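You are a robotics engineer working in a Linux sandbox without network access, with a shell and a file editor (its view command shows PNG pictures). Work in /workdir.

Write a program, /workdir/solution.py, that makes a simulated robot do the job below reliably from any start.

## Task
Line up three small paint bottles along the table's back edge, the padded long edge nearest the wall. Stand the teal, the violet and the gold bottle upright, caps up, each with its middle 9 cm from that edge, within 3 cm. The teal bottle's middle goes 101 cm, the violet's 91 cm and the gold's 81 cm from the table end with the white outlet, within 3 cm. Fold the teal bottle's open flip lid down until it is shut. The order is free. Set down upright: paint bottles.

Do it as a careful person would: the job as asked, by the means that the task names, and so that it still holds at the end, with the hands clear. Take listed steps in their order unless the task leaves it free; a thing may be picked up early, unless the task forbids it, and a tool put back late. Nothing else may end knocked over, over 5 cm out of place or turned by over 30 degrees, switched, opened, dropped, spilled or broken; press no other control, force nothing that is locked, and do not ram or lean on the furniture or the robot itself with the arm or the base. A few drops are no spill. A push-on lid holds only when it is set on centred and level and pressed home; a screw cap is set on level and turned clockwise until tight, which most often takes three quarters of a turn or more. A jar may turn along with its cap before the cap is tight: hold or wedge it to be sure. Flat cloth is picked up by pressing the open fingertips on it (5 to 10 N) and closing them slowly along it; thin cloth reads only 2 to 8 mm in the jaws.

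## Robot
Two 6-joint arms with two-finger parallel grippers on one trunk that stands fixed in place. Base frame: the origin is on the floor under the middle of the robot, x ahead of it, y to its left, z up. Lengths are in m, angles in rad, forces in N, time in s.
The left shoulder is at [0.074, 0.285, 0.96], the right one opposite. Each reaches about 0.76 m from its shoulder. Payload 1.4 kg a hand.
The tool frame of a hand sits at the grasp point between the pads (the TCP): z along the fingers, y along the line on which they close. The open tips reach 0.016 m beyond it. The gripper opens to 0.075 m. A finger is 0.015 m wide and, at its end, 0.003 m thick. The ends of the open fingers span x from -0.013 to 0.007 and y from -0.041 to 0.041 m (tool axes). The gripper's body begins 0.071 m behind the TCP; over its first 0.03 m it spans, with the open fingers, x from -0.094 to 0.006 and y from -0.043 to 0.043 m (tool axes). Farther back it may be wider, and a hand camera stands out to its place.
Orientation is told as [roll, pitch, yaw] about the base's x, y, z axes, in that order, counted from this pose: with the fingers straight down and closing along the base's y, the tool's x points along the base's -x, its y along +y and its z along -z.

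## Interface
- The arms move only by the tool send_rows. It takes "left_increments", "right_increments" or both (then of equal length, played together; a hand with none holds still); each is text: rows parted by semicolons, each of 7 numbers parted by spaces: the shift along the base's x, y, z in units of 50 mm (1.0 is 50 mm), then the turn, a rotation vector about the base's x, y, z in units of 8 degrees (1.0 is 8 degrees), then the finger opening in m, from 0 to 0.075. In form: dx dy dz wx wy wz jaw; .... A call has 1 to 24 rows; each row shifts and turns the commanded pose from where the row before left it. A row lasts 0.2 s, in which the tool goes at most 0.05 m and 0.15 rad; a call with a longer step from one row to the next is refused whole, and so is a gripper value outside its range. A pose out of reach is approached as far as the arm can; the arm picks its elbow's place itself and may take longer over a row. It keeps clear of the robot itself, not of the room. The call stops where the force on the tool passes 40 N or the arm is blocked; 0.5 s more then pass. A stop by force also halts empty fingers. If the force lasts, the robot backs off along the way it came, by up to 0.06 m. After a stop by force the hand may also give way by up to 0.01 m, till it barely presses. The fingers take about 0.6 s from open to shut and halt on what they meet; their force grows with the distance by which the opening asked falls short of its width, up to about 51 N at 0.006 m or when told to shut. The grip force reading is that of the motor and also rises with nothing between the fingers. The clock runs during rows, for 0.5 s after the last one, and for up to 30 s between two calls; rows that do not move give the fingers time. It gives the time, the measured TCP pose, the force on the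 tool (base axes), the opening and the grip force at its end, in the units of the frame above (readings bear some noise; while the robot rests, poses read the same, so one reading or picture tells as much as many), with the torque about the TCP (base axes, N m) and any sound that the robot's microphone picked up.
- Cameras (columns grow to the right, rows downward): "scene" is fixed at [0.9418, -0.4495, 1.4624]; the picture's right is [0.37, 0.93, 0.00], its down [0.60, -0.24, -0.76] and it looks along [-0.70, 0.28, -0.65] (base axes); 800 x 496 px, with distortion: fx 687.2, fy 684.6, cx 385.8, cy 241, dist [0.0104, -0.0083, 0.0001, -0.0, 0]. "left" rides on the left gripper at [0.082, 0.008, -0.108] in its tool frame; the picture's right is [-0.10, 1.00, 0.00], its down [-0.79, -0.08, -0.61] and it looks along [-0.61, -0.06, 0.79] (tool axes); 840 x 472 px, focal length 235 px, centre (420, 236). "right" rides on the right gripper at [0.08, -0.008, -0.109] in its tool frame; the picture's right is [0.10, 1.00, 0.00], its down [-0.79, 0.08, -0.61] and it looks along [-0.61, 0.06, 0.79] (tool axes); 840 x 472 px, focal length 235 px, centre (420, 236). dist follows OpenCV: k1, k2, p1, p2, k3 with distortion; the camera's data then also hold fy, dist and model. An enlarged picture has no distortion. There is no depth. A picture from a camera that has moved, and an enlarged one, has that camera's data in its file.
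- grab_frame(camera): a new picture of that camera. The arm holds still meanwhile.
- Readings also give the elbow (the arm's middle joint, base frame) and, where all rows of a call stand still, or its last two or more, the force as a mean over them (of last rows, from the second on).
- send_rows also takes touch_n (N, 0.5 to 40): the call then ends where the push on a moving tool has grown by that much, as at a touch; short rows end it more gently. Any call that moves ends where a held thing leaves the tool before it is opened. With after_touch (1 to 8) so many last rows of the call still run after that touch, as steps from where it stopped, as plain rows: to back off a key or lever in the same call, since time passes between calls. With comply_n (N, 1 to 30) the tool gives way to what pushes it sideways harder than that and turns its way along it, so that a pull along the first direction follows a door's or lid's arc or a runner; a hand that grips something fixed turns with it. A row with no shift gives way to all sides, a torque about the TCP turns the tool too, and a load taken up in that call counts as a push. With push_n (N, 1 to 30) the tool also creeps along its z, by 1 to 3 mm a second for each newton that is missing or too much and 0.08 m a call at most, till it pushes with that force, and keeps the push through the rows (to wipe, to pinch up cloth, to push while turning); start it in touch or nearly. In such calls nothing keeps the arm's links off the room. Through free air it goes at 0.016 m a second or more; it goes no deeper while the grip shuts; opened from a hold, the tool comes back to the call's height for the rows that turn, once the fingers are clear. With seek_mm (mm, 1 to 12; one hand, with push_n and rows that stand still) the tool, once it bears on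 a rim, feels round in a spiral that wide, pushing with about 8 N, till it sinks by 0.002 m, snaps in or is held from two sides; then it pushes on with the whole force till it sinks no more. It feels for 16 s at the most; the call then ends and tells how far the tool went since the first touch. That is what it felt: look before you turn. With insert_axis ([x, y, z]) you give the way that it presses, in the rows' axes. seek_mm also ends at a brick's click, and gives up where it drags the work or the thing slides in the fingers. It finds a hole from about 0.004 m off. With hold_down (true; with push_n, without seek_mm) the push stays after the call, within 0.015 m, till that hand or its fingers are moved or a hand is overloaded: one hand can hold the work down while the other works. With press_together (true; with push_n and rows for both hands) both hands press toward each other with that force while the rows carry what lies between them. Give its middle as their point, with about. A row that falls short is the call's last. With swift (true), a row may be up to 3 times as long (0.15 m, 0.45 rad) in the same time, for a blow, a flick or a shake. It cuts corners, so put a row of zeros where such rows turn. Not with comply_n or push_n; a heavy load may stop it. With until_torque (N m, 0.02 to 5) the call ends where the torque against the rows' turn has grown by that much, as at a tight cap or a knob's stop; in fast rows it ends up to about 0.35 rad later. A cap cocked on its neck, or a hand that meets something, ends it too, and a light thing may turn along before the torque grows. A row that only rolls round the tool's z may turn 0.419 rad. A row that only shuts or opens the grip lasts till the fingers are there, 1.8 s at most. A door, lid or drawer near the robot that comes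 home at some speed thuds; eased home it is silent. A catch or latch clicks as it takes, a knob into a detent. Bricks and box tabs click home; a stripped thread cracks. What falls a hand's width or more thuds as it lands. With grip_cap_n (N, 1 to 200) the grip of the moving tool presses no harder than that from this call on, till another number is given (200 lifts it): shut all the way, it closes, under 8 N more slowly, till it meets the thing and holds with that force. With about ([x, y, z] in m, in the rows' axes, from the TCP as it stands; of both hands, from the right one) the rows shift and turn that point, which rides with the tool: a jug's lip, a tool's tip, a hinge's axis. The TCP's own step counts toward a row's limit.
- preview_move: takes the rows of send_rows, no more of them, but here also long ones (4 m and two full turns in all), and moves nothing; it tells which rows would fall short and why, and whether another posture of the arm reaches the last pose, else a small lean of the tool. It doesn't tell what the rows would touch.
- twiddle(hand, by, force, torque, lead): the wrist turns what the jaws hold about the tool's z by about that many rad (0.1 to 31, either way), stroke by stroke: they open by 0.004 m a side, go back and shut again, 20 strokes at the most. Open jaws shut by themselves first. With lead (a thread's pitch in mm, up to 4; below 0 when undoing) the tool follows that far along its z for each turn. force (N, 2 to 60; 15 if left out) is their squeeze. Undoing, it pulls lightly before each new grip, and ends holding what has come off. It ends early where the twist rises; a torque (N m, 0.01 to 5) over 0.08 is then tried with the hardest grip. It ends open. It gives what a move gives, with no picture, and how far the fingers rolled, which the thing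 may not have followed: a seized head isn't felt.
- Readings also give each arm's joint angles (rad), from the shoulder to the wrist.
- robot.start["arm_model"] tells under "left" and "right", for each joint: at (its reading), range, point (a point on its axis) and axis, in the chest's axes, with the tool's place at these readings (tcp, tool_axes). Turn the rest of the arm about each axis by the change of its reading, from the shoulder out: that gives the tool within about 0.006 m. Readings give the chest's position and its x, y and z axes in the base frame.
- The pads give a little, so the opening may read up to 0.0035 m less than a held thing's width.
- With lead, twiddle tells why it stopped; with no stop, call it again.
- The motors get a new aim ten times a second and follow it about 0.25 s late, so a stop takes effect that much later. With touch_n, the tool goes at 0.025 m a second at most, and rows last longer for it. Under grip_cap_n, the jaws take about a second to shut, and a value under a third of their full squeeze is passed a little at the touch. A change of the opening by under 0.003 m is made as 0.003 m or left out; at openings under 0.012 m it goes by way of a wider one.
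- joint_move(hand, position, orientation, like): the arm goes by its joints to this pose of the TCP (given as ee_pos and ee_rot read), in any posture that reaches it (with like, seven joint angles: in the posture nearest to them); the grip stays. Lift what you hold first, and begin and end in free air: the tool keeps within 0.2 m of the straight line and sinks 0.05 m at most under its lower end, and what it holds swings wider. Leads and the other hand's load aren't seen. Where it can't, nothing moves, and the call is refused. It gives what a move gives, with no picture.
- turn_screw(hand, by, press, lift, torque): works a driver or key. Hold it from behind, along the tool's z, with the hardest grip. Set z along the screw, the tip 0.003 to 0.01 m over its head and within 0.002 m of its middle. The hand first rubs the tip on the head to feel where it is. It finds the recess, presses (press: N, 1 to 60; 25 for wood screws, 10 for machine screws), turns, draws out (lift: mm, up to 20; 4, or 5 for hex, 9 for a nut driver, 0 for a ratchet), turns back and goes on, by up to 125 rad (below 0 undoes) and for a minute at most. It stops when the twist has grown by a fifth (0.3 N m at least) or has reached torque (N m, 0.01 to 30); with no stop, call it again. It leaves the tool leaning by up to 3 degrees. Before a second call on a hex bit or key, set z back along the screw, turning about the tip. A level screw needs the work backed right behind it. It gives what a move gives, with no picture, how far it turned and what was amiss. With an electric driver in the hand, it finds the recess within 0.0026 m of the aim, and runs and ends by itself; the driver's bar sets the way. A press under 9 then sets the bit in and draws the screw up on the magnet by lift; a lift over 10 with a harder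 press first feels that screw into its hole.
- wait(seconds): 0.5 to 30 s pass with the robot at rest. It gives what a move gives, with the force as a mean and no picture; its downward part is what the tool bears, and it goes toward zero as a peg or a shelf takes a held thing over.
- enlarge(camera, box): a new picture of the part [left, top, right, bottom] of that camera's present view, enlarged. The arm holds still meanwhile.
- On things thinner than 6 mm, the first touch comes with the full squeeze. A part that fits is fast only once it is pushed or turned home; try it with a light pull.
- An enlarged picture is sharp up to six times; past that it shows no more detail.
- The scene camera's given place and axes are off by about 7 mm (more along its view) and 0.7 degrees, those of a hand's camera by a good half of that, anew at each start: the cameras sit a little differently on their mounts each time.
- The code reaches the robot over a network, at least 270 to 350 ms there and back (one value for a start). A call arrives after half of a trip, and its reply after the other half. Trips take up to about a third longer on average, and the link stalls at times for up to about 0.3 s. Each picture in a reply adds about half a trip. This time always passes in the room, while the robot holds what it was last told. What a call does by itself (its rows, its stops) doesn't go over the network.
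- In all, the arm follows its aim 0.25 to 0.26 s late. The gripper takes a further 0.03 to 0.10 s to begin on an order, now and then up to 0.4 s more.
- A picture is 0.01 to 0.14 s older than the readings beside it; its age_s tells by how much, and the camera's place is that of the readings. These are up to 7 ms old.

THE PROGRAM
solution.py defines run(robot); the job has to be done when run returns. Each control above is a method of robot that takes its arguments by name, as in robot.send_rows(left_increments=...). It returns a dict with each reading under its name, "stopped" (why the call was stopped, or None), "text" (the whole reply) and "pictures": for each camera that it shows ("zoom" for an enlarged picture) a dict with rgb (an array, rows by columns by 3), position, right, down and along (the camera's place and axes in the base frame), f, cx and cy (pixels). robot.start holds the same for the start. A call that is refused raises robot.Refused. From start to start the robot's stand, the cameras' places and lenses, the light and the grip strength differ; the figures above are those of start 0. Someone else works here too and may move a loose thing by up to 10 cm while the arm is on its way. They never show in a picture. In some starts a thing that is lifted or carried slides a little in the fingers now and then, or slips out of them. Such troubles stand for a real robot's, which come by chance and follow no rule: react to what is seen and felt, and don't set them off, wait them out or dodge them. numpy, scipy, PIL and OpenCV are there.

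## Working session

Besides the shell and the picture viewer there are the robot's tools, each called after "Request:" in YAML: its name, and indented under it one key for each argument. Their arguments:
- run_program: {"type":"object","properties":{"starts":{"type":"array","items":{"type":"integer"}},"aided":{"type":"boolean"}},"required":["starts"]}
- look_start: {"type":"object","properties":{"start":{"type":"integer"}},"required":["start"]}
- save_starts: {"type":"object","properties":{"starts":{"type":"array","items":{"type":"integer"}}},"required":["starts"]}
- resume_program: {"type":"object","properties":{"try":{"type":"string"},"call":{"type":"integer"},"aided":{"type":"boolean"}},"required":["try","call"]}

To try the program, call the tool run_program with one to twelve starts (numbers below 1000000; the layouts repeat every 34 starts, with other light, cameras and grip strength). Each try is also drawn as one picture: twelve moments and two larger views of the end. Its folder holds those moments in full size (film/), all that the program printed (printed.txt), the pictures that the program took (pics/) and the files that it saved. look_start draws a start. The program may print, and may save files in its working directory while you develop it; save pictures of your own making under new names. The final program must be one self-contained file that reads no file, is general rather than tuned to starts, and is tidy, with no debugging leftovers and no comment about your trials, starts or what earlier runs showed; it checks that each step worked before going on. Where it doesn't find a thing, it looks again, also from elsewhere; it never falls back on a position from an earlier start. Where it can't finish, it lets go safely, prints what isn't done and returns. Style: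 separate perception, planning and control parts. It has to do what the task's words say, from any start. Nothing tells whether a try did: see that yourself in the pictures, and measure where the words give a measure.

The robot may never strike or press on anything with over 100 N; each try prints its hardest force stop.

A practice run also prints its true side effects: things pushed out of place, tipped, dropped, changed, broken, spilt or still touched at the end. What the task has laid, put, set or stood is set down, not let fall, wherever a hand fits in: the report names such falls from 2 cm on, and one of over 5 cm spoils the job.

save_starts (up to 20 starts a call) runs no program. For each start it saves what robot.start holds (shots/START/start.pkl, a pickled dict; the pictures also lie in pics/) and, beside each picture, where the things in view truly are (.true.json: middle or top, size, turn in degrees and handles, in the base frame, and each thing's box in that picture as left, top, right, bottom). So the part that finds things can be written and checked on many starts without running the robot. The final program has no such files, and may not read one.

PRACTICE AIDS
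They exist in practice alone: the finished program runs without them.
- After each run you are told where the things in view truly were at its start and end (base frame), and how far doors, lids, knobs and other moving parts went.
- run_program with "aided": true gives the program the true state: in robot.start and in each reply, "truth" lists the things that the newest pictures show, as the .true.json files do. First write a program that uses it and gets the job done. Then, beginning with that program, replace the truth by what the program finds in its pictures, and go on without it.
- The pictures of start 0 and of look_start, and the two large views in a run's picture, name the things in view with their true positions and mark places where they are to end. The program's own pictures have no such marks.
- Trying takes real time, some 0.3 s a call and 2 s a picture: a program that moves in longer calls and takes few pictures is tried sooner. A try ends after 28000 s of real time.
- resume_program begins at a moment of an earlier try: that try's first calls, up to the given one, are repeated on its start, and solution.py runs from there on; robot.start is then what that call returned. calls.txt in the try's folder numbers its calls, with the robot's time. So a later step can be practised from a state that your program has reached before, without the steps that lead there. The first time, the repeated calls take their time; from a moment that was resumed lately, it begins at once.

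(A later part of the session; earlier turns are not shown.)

View /workdir/my/m0.png

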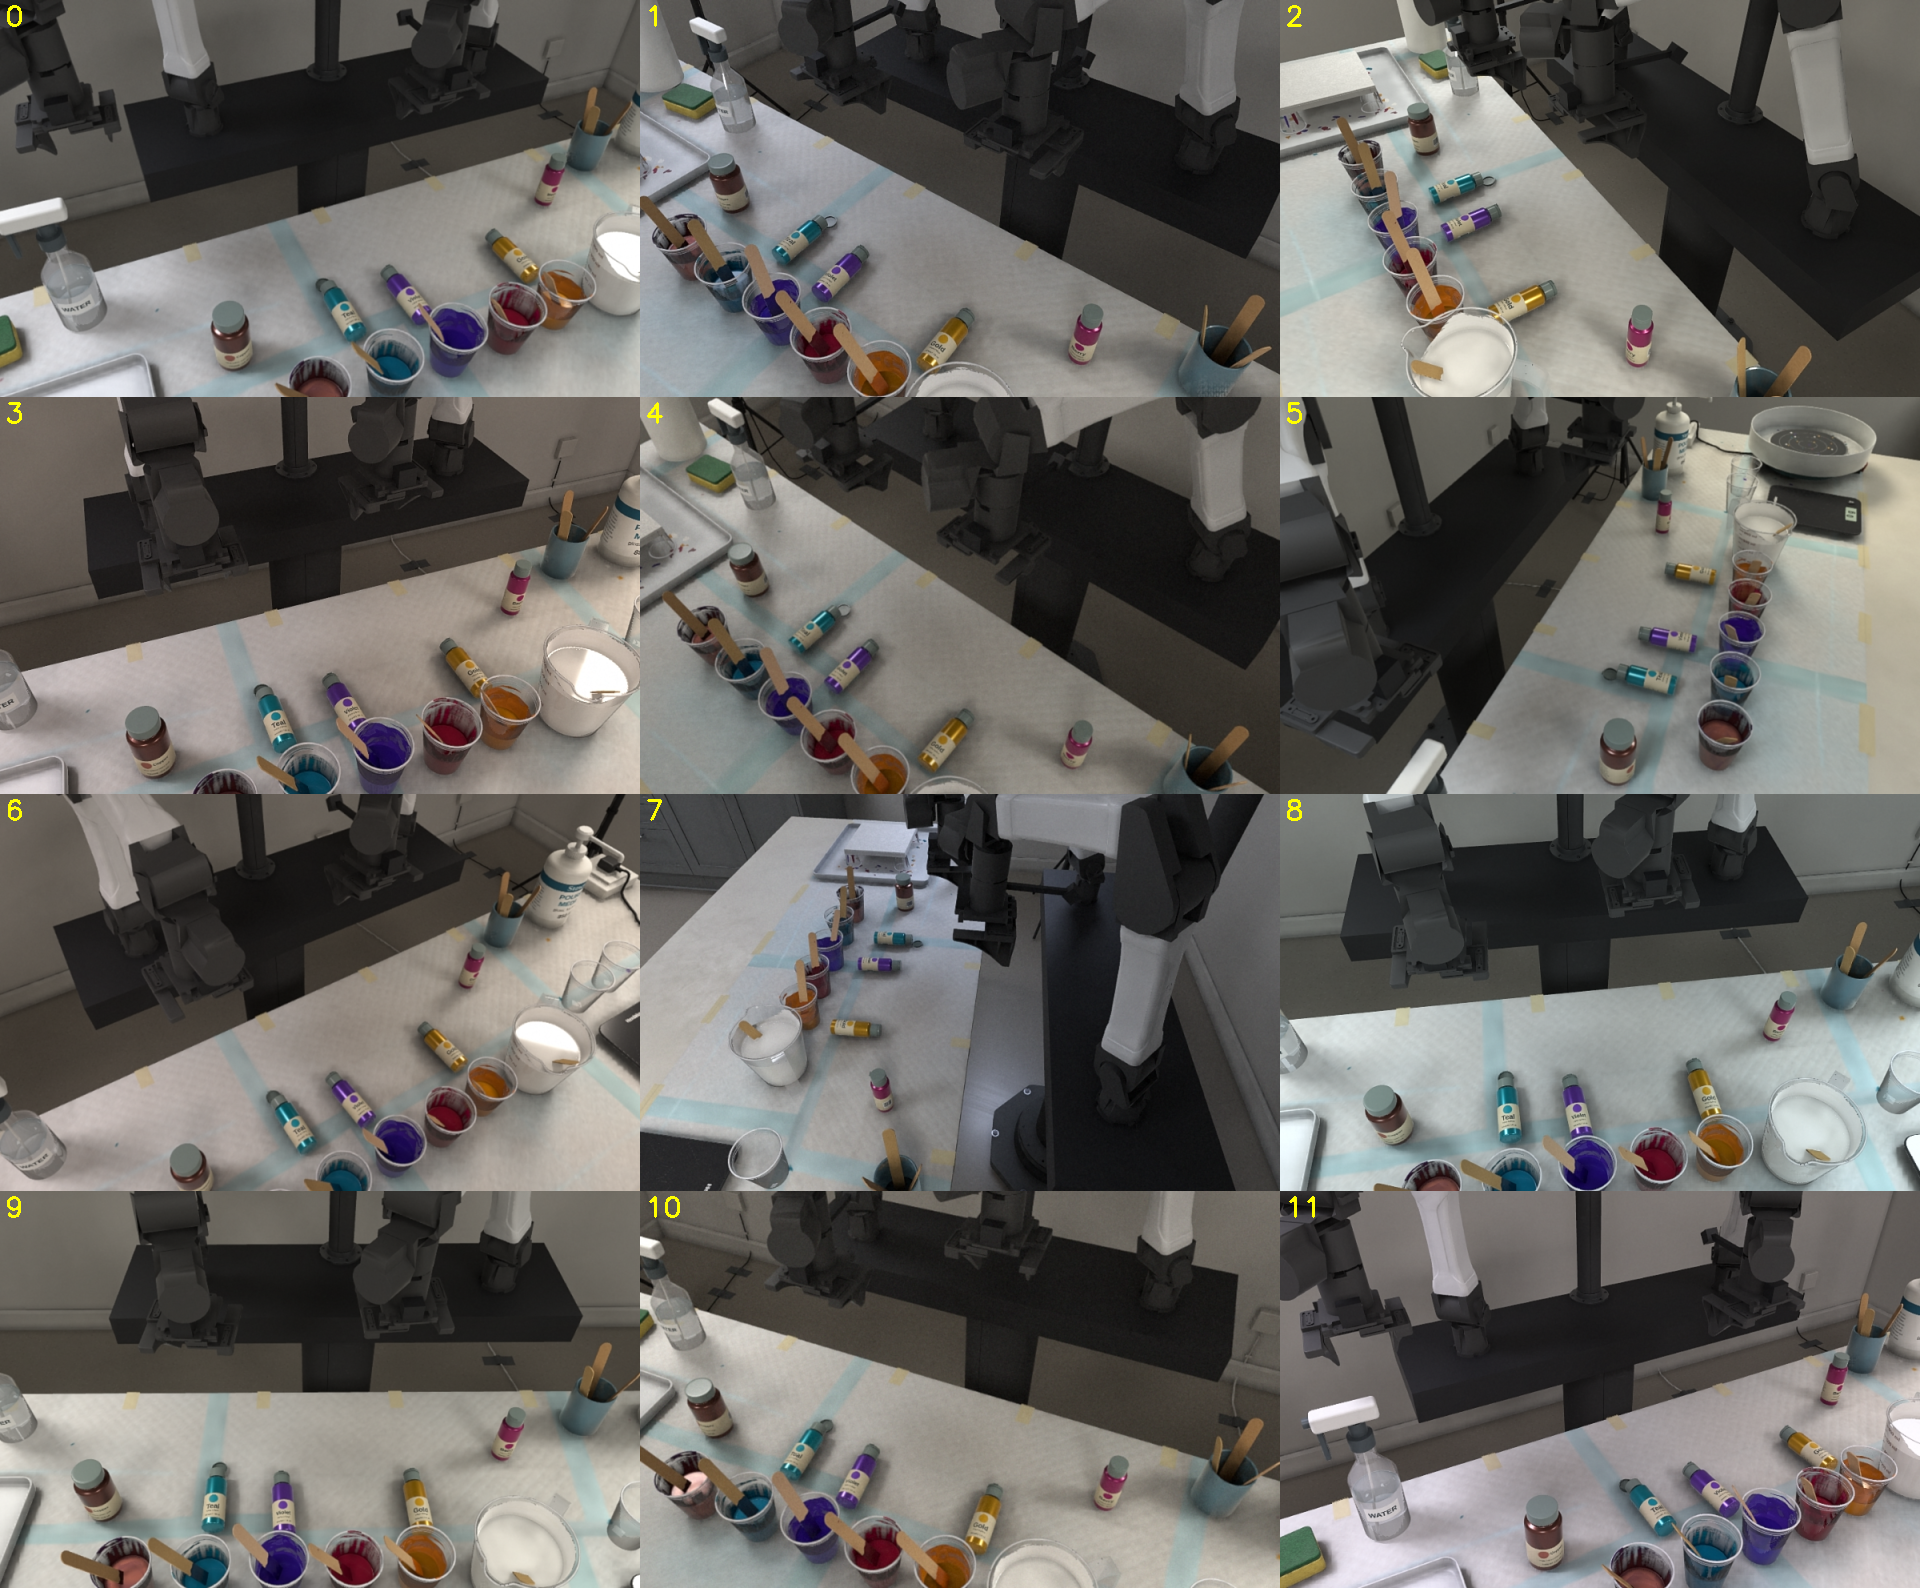

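View /workdir/my/m1.png

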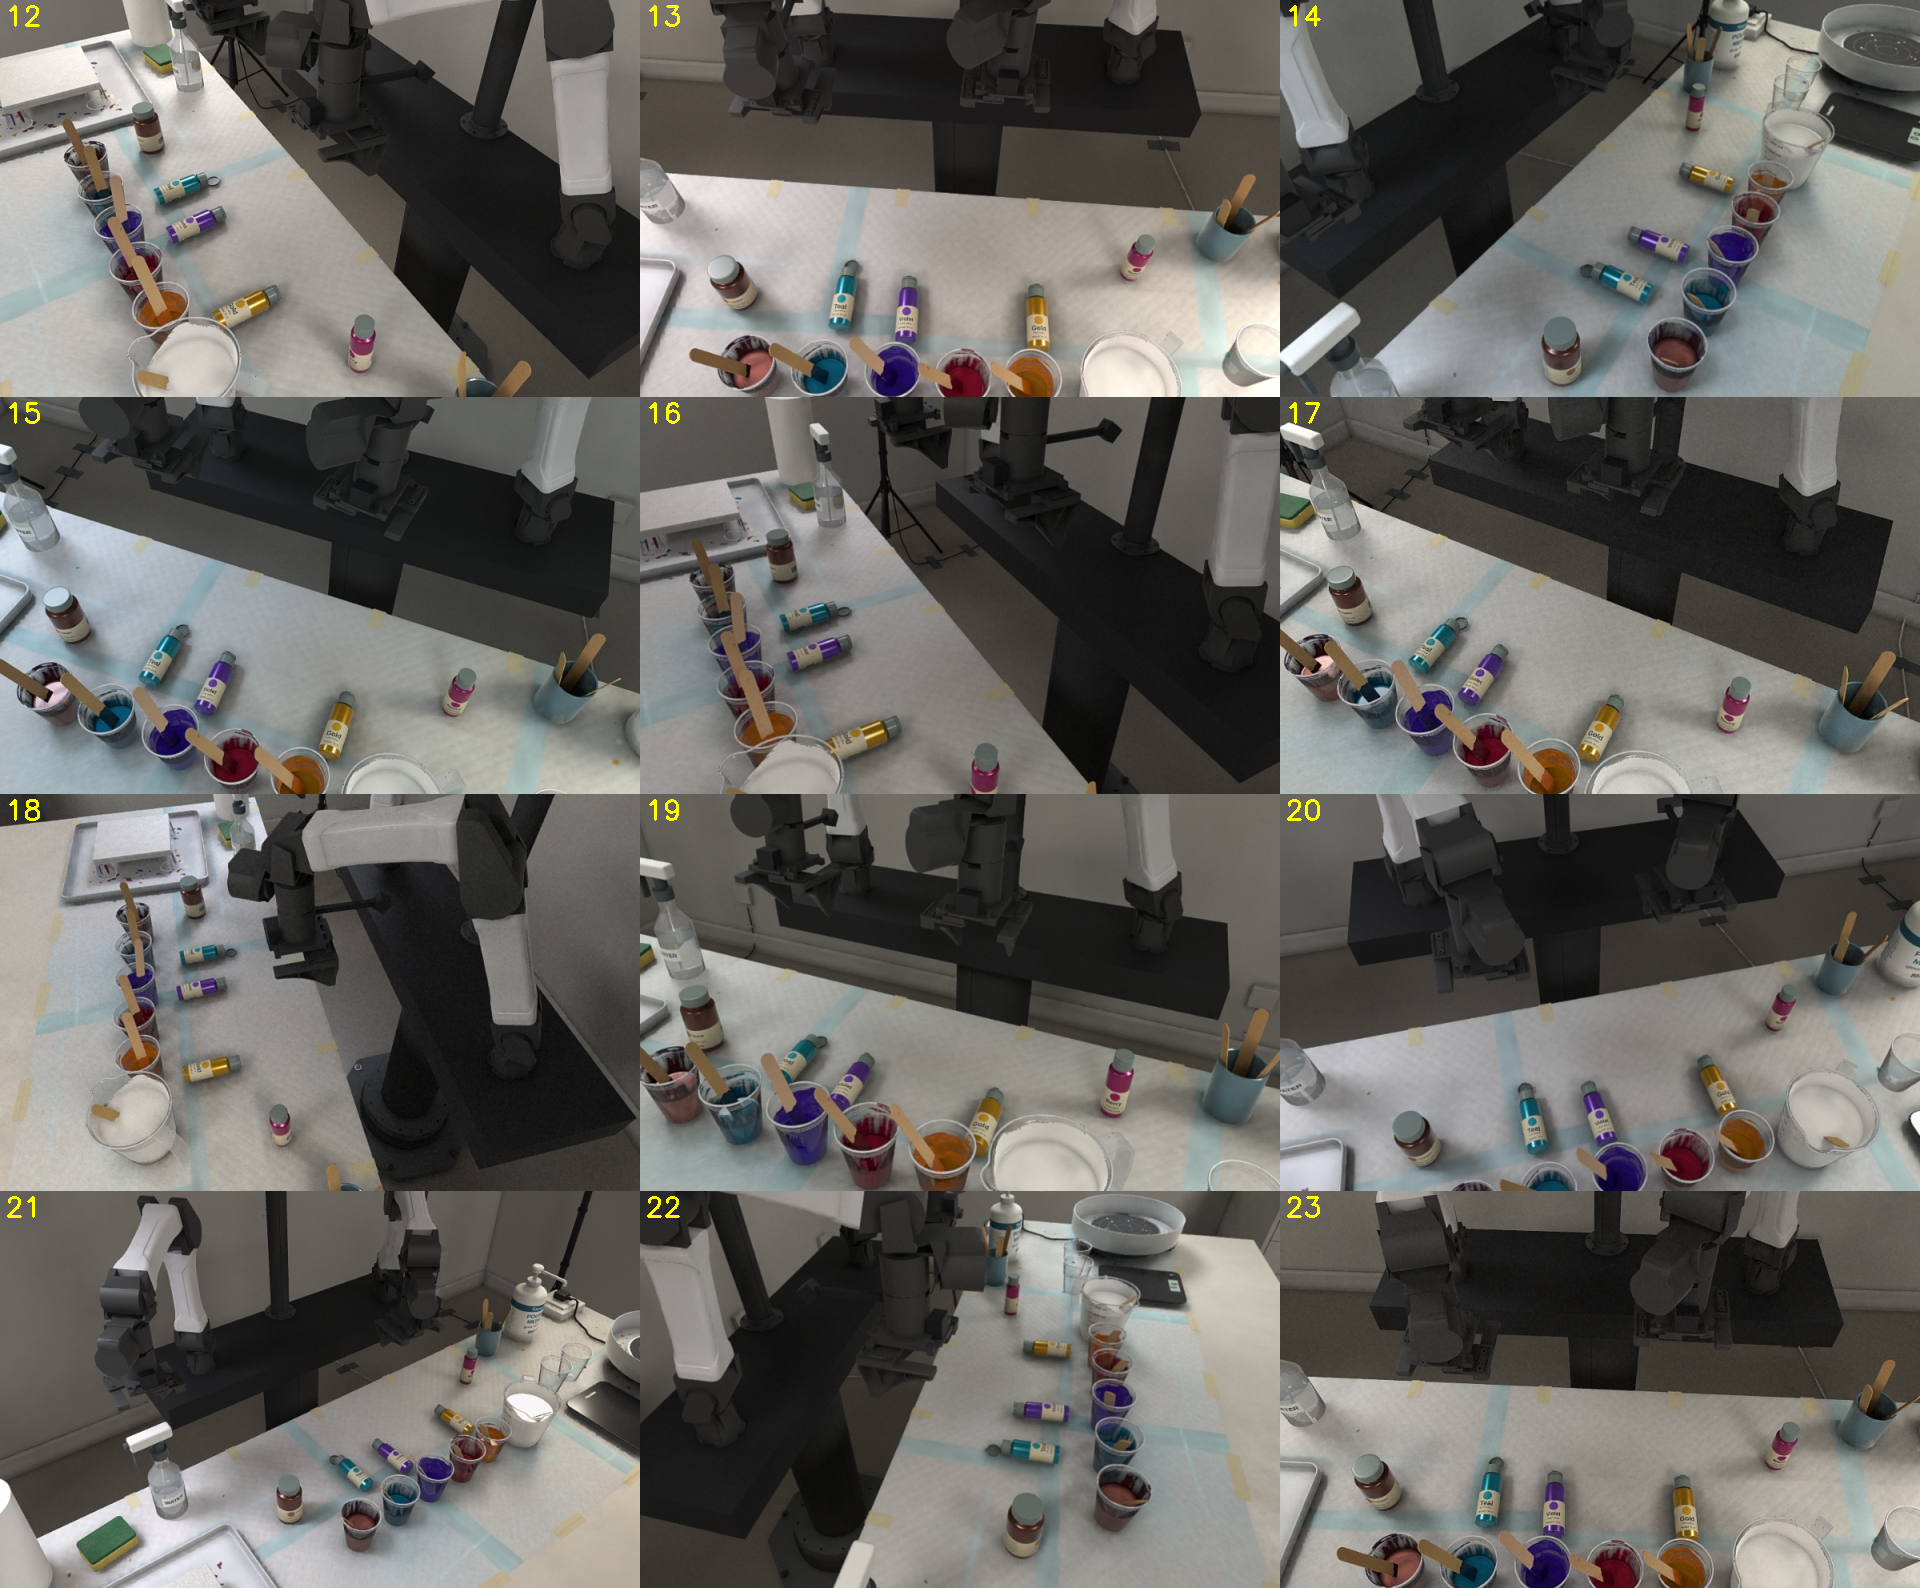

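View /workdir/my/m2.png

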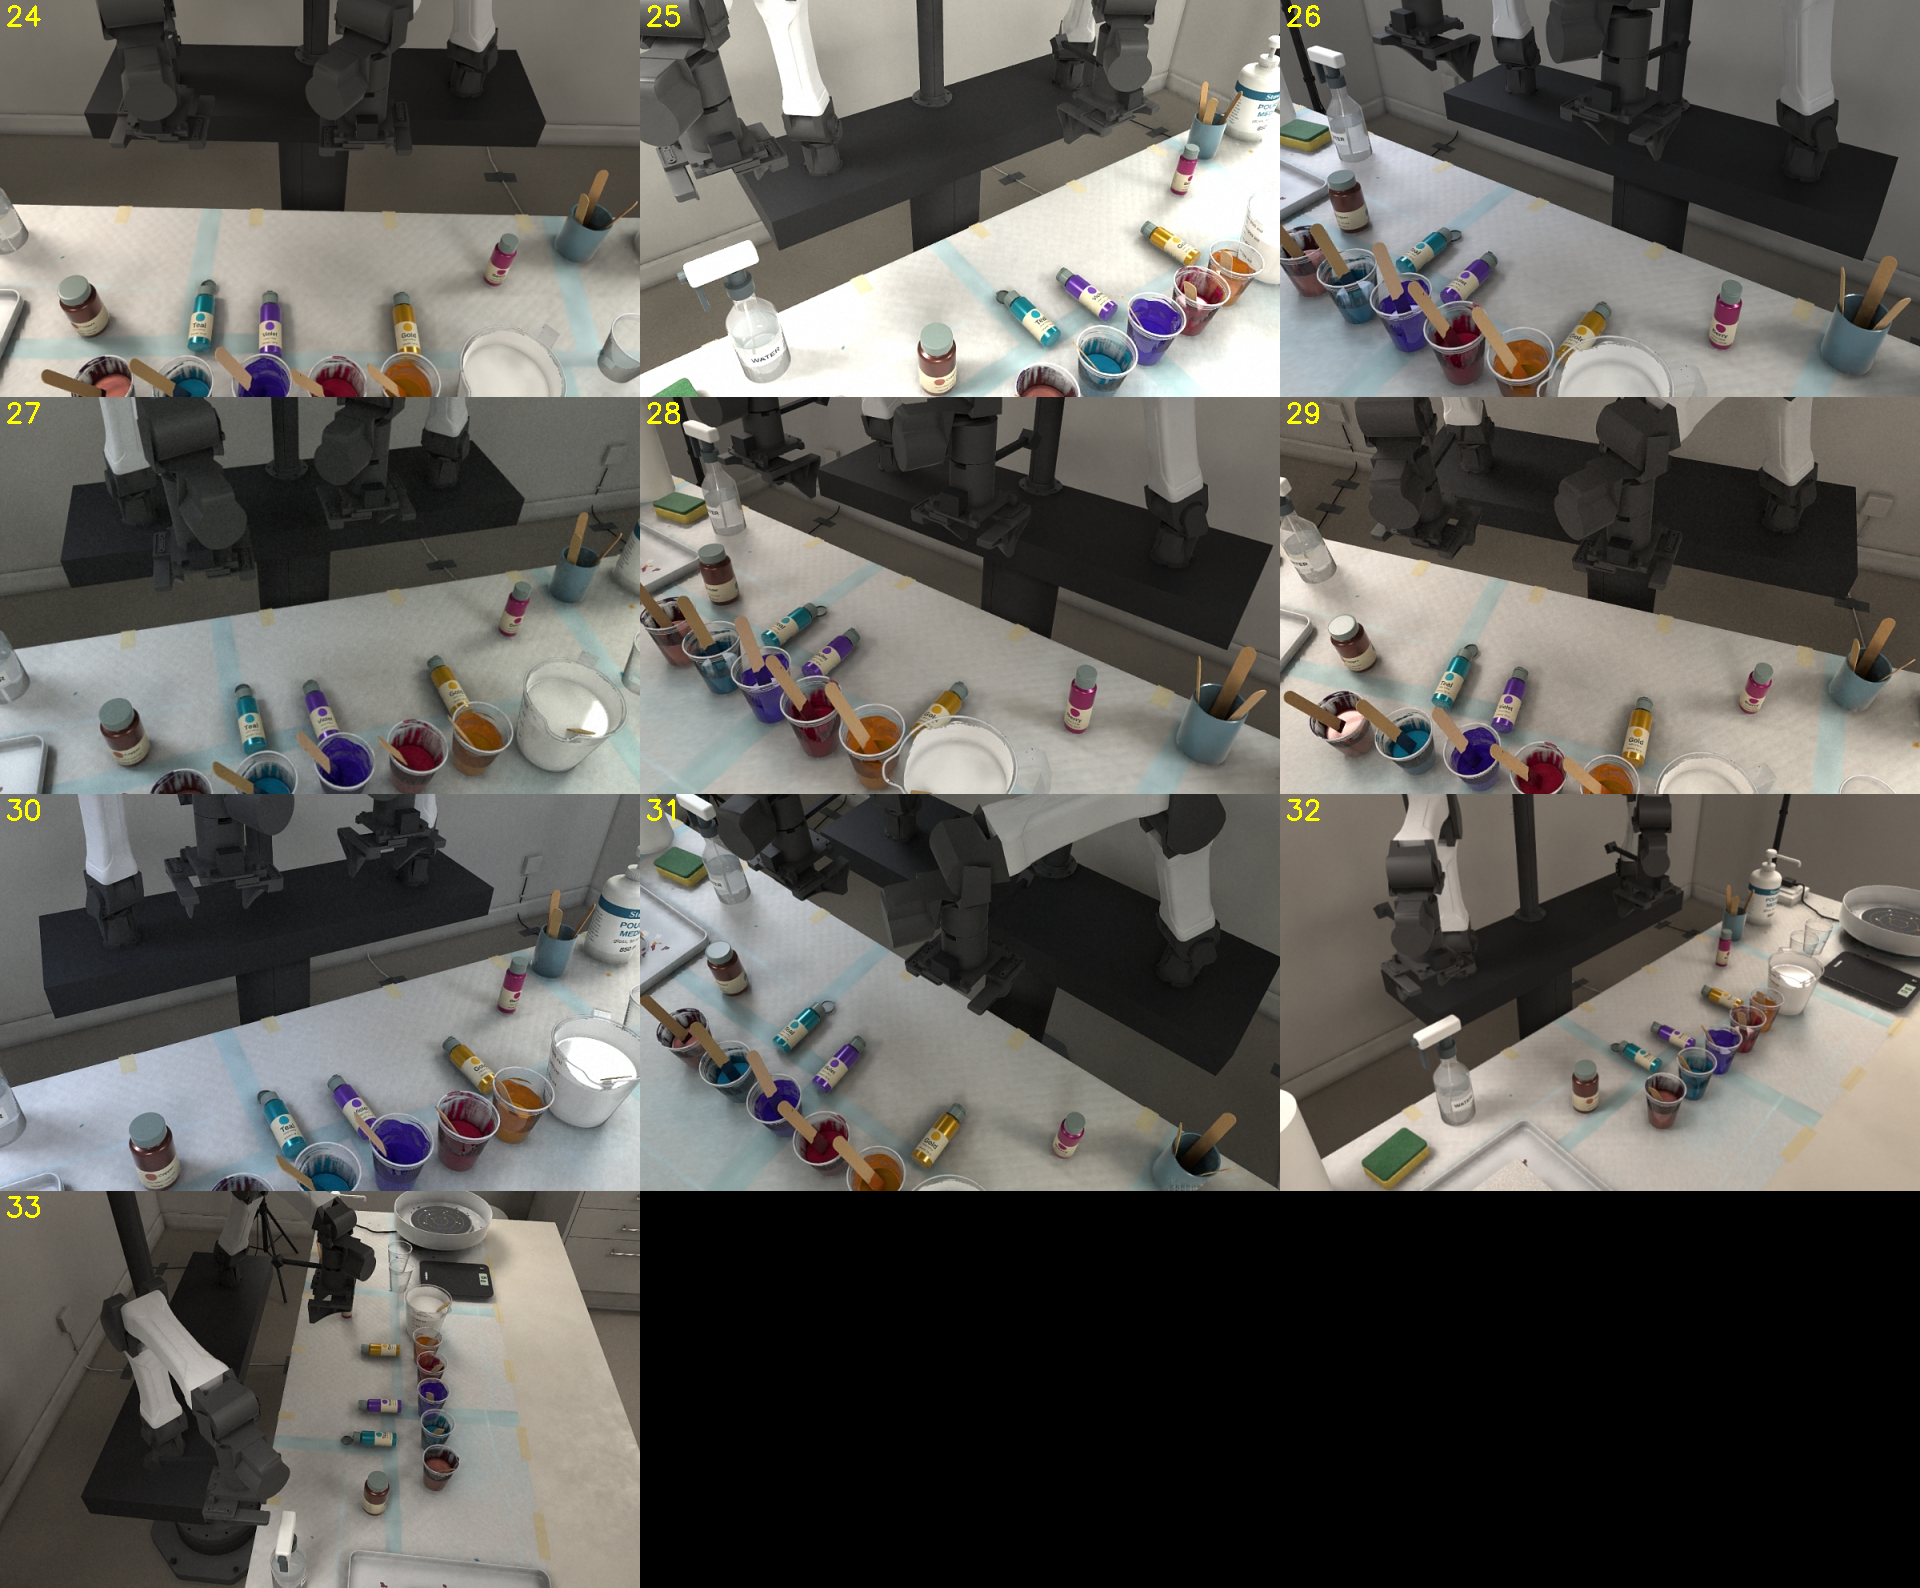

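```bash
cd /workdir; python3 - <<'E'
import cv2,numpy as np
def crop(s,b,k=4,g=0.55):
    im=cv2.imread(f'shots/{s}/pics/000_scene.png')[b[1]:b[3],b[0]:b[2]]
    im=(255*(im/255.)**g).astype(np.uint8)
    return cv2.resize(im,None,fx=k,fy=k,interpolation=cv2.INTER_CUBIC)
a=crop(18,(270,0,510,250),3);b=crop(16,(380,0,620,250),3)
cv2.imwrite('my/a.png',np.hstack([a,b]))
ims=[cv2.imread(f'shots/{s}/pics/000_{c}.png') for s in (1,4,27) for c in ('right','left')]
cv2.imwrite('my/b.png',np.vstack([np.hstack(ims[i*2:i*2+2]) for i in range(3)]))
E
```

```text
(no output)
```

View /workdir/my/a.png

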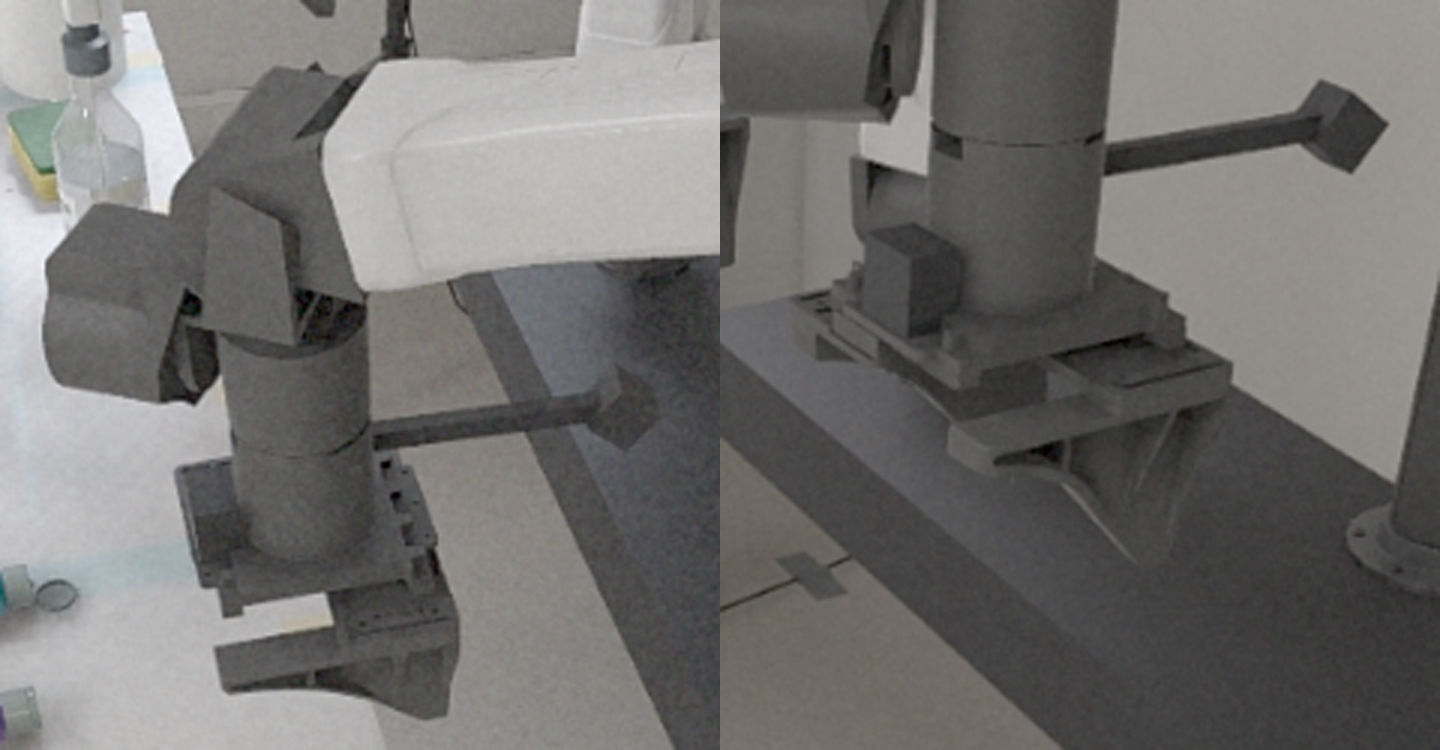

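View /workdir/my/b.png

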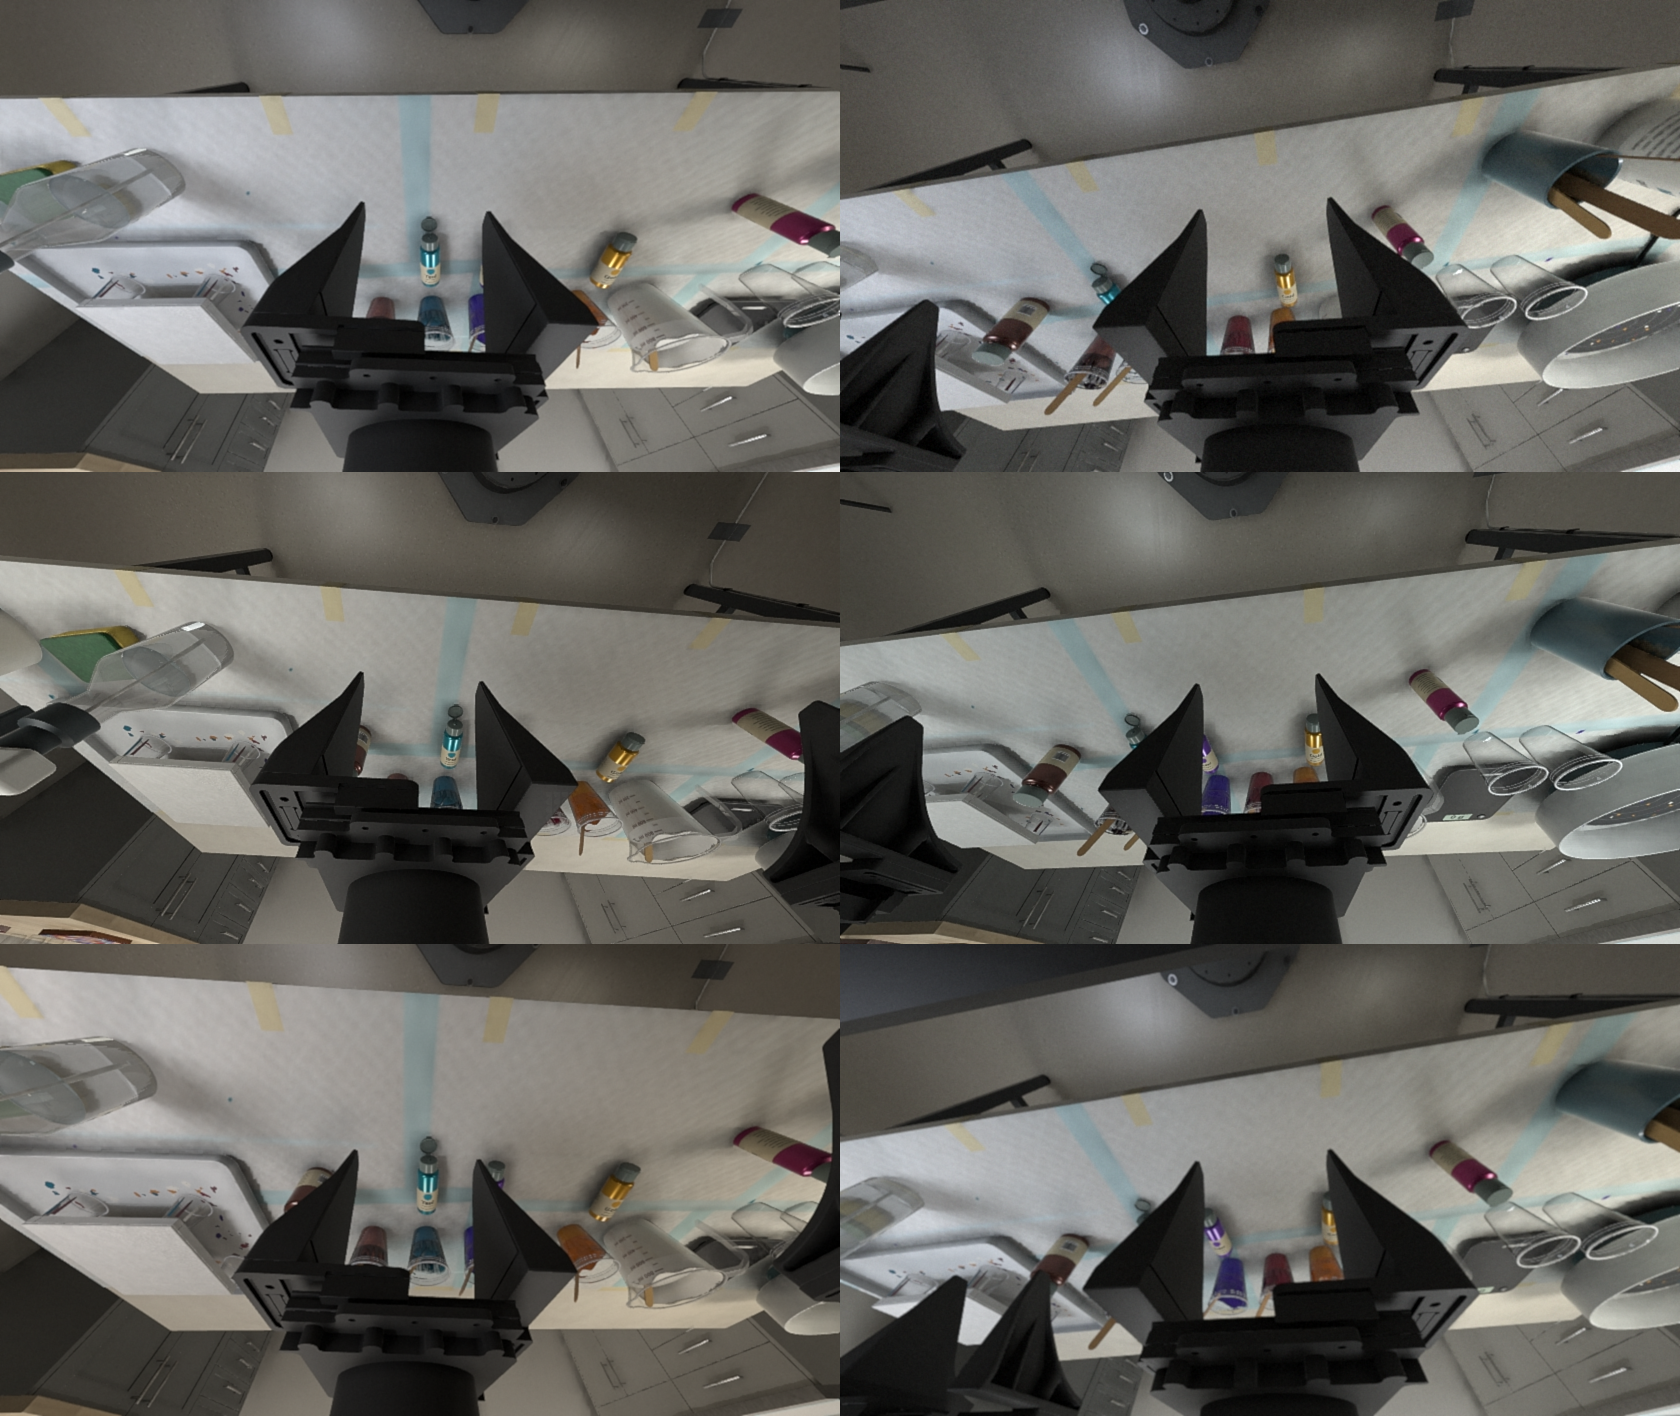

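```bash
cd /workdir; mkdir -p dev; cat > dev/kin.py <<'E'
import numpy as np, pickle
from scipy.spatial.transform import Rotation as Rot
R0=np.diag([-1.,1,-1])
def rv(v): return Rot.from_rotvec(v).as_matrix()
def rpy(r): return Rot.from_euler('xyz',r).as_matrix()@R0
class Arm:
    def __init__(s,st,h):
        m=st['arm_model'][h]; c=np.array(st['chest position'])
        s.idx=[0,1,3,4,5,6]
        s.at=np.array(m['at'])[s.idx]; s.rng=np.array(m['range'])[s.idx]
        s.pt=np.array(m['point'])[s.idx]+c; s.ax=np.array(m['axis'])[s.idx]; s.ax/=np.linalg.norm(s.ax,axis=1)[:,None]
        s.tcp=np.array(m['tcp'])+c; s.R=np.array(m['tool_axes']).T
        u,_,v=np.linalg.svd(s.R); s.R=u@v
    def fk(s,q):
        R=np.eye(3);t=np.zeros(3);P=[];A=[]
        for i in range(6):
            P.append(R@s.pt[i]+t);A.append(R@s.ax[i])
            a=s.ax[i];th=q[i]-s.at[i];K=np.array([[0,-a[2],a[1]],[a[2],0,-a[0]],[-a[1],a[0],0]])
            Ri=np.eye(3)+np.sin(th)*K+(1-np.cos(th))*K@K
            t=t+R@(s.pt[i]-Ri@s.pt[i]);R=R@Ri
        return R@s.tcp+t,R@s.R,np.array(P),np.array(A)
    def ik(s,p,R,q0=None,it=60):
        q=(s.at if q0 is None else q0).copy()
        for _ in range(it):
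            pp,RR,P,A=s.fk(q)
            e=np.r_[p-pp,0.2*Rot.from_matrix(R@RR.T).as_rotvec()]
            if np.linalg.norm(e)<1e-5: break
            J=np.vstack([np.cross(A,pp-P).T,0.2*A.T])
            d=np.linalg.solve(J.T@J+1e-5*np.eye(6),J.T@e)
            q=q+d*min(1,0.4/np.abs(d).max())
        return q,np.linalg.norm(e)
    def margin(s,q): return np.minimum(q-s.rng[:,0],s.rng[:,1]-q)
E
cat > /tmp/t.py <<'E'
import sys; sys.path.insert(0,'/workdir/dev')
from kin import *
np.set_printoptions(precision=2,suppress=True,linewidth=200)
st=pickle.load(open('/workdir/shots/1/start.pkl','rb'))
st2=pickle.load(open('/workdir/shots/0/start.pkl','rb'))
A={h:Arm(st,h) for h in ('left','right')}
for h in A:
    q=np.array(st2[h+'_joint angles'])[A[h].idx]; p,R,P,_=A[h].fk(q); print(p,st2[h+'_ee_pos'],np.abs(R-rpy(st2[h+'_ee_rot'])).max())
    p,R,P,ax=A[h].fk(A[h].at); print(((P-p)@R).round(3))
for h,g in (('right',(0.35,-0.15)),('right',(0.40,-0.1)),('right',(0.35,-0.05)),('right',(0.40,0.0)),('left',(0.35,-0.05)),('left',(0.35,0.05)),('left',(0.40,0.1)),('right',(0.4,0.1))):
  print(h,g)
  for th in (15,25,35,45):
    out=[]
    for yaw in range(-150,151,15):
        R=rv([0,0,np.radians(yaw)])@rv([0,np.radians(90-th),0])@R0
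        q,e=A[h].ik(np.array([*g,0.825]),R)
        m=A[h].margin(q)
        out.append('%d:%.2f(%d)'%(yaw,m.min(),m.argmin()) if e<1e-3 and m.min()>-0.1 else '')
    print('  ',th,' '.join(o for o in out if o))
E
python3 /tmp/t.py
```

```text
[0.27 0.03 0.95] [0.2701, 0.0302, 0.9511] 0.0010078535428153894
[[ 0.25  0.18  0.03]
 [ 0.24  0.17 -0.01]
 [ 0.17  0.13 -0.27]
 [-0.04  0.   -0.24]
 [-0.08 -0.02 -0.17]
 [-0.04 -0.   -0.13]]
[ 0.21 -0.51  1.  ] [0.2145, -0.5077, 0.9958] 0.0021246175182613675
[[ 0.29 -0.12  0.03]
 [ 0.28 -0.12 -0.01]
 [ 0.19 -0.09 -0.26]
 [-0.04 -0.   -0.24]
 [-0.08  0.01 -0.17]
 [-0.04 -0.   -0.13]]
right (0.35, -0.15)
   15 -90:0.24(4) -75:0.35(3) -60:-0.05(3) 120:0.07(3) 135:0.31(4) 150:0.23(4)
   25 -105:0.03(5) -90:0.41(4) -75:0.49(4) -60:0.19(3) 105:-0.01(3) 120:0.31(3) 135:0.45(4) 150:0.40(4)
   35 -105:0.09(5) -90:0.56(5) -75:0.63(4) -60:0.37(3) -45:0.09(3) 90:-0.07(3) 105:0.18(3) 120:0.49(3) 135:0.60(4) 150:0.40(5)
   45 -105:0.09(5) -90:0.48(5) -75:0.78(4) -60:0.51(3) -45:0.26(3) -30:0.05(3) 75:-0.06(3) 90:0.12(3) 105:0.34(3) 120:0.61(3) 135:0.71(5) 150:0.35(5)
right (0.4, -0.1)
   15 -90:0.18(5) -75:0.28(4) 135:0.29(4) 150:0.23(4)
   25 -90:0.28(5) -75:0.43(4) -60:0.11(3) 120:0.08(3) 135:0.44(4) 150:0.32(5)
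   35 -90:0.29(5) -75:0.59(4) -60:0.31(3) 120:0.28(3) 135:0.59(4) 150:0.32(5)
   45 -90:0.28(5) -75:0.65(5) -60:0.44(3) -45:0.10(3) 105:0.08(3) 120:0.42(3) 135:0.67(5) 150:0.30(5)
right (0.35, -0.05)
   15 -75:0.23(4) -60:0.24(3) 135:-0.02(3) 150:0.26(4)
   25 -90:-0.09(5) -75:0.40(4) -60:0.47(4) -45:0.00(3) 135:0.26(3) 150:0.42(4)
   35 -90:-0.00(5) -75:0.46(5) -60:0.61(4) -45:0.21(3) 120:0.05(3) 135:0.44(3) 150:0.58(4)
   45 -90:0.03(5) -75:0.42(5) -60:0.71(3) -45:0.36(3) -30:0.05(3) 105:-0.08(3) 120:0.22(3) 135:0.55(3) 150:0.58(5)
right (0.4, 0.0)
   15 -75:0.21(5) -60:0.15(3) 150:0.23(4)
   25 -75:0.30(5) -60:0.41(3) 135:0.01(3) 150:0.40(4)
   35 -75:0.32(5) -60:0.53(3) -45:-0.08(3) 135:0.23(3) 150:0.56(5)
   45 -90:-0.07(5) -75:0.31(5) -60:0.59(3) -45:0.13(3) 135:0.35(3) 150:0.50(5)
left (0.35, -0.05)
   15 -150:0.03(3) 60:0.23(4)
   25 -150:0.32(3) 45:0.10(3) 60:0.40(4) 75:-0.05(5)
   35 -150:0.46(3) 45:0.29(3) 60:0.50(5) 75:0.04(5)
   45 -150:0.53(3) -135:0.06(3) 45:0.40(3) 60:0.46(5) 75:0.08(5)
left (0.35, 0.05)
   15 -150:0.26(4) -135:-0.02(3) 60:0.24(3) 75:0.23(4)
   25 -150:0.42(4) -135:0.26(3) 45:0.00(3) 60:0.47(4) 75:0.40(4) 90:-0.09(5)
   35 -150:0.58(4) -135:0.44(3) -120:0.05(3) 45:0.21(3) 60:0.61(4) 75:0.46(5) 90:-0.00(5)
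   45 -150:0.58(5) -135:0.55(3) -120:0.23(3) -105:-0.08(3) 30:0.05(3) 45:0.36(3) 60:0.71(3) 75:0.42(5) 90:0.03(5)
left (0.4, 0.1)
   15 -150:0.23(4) -135:0.29(4) 75:0.28(4) 90:0.18(5)
   25 -150:0.32(5) -135:0.44(4) -120:0.08(3) 60:0.11(3) 75:0.43(4) 90:0.28(5)
   35 -150:0.32(5) -135:0.59(4) -120:0.28(3) 60:0.30(3) 75:0.59(4) 90:0.29(5)
   45 -150:0.30(5) -135:0.67(5) -120:0.42(3) -105:0.09(3) 45:0.11(3) 60:0.44(3) 75:0.65(5) 90:0.28(5)
right (0.4, 0.1)
   15 -60:0.23(4)
   25 -60:0.40(4)
   35 -75:-0.02(5) -60:0.44(5) 150:-0.06(3)
   45 -75:0.03(5) -60:0.41(5)
```

```bash
cd /workdir; cat > /tmp/t2.py <<'E'
import sys,json; sys.path.insert(0,'/workdir/dev')
from kin import *
from scipy.optimize import least_squares
np.set_printoptions(precision=1,suppress=True,linewidth=200)
def cyl(t,T):
    c=np.array(t['centre']);s=np.array(t['size'])
    R=rv([0,0,np.radians(t['yaw']-90)])@rv([0,-np.radians(t['tilt']),0])
    G=np.array([[a,b,d] for a in(-.5,.5) for b in(-.5,.5) for d in(-.5,.5)])
    an=np.linspace(0,2*np.pi,32,endpoint=False)
    C=np.array([[.5*np.cos(a),.5*np.sin(a),d] for a in an for d in(-.5,.5)])
    return c+((G if T else C)*s)@R.T
def fit(s,c,T):
    p=json.load(open(f'shots/{s}/pics/000_{c}.json'));th=json.load(open(f'shots/{s}/pics/000_{c}.true.json'))['things']
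    th=[t for t in th if 'size' in t and 'tilt' in t and ('cap' in t['name'] or 'paint' in t['name'])]
    R=np.array([p['right'],p['down'],p['along']]).T;o=np.array(p['position'])
    def res(x):
        r=[]
        for t in th:
            q=(cyl(t,T)-o-x[:3])@(rv(x[3:])@R);u=q[:,0]/q[:,2]*p['f']+p['cx'];v=q[:,1]/q[:,2]*p.get('fy',p['f'])+p['cy']
            r+=list(np.array([u.min(),v.min(),u.max(),v.max()])-t['box'])
        return np.array(r)
    o_=least_squares(res,np.zeros(6),loss='soft_l1',x_scale=0.01)
    return len(th),o_.x[:3]*1e3,np.degrees(o_.x[3:]),res(o_.x)
for T in(0,1):
  print(fit(1,'scene',T),fit(1,'left',T))
for s in range(16):
  for c in('scene','left','right'):
    n,dp,dr,r=fit(s,c,1);print(s,c,n,dp,dr,r.std().round(2))
E
python3 /tmp/t2.py
```

```text
Traceback (most recent call last):
  File "/tmp/t2.py", line 25, in <module>
    print(fit(1,'scene',T),fit(1,'left',T))
                           ~~~^^^^^^^^^^^^
  File "/tmp/t2.py", line 22, in fit
    o_=least_squares(res,np.zeros(6),loss='soft_l1',x_scale=0.01)
  File "/tmp/t2.py", line 20, in res
    r+=list(np.array([u.min(),v.min(),u.max(),v.max()])-t['box'])
                                                        ~^^^^^^^
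KeyError: 'box'
```

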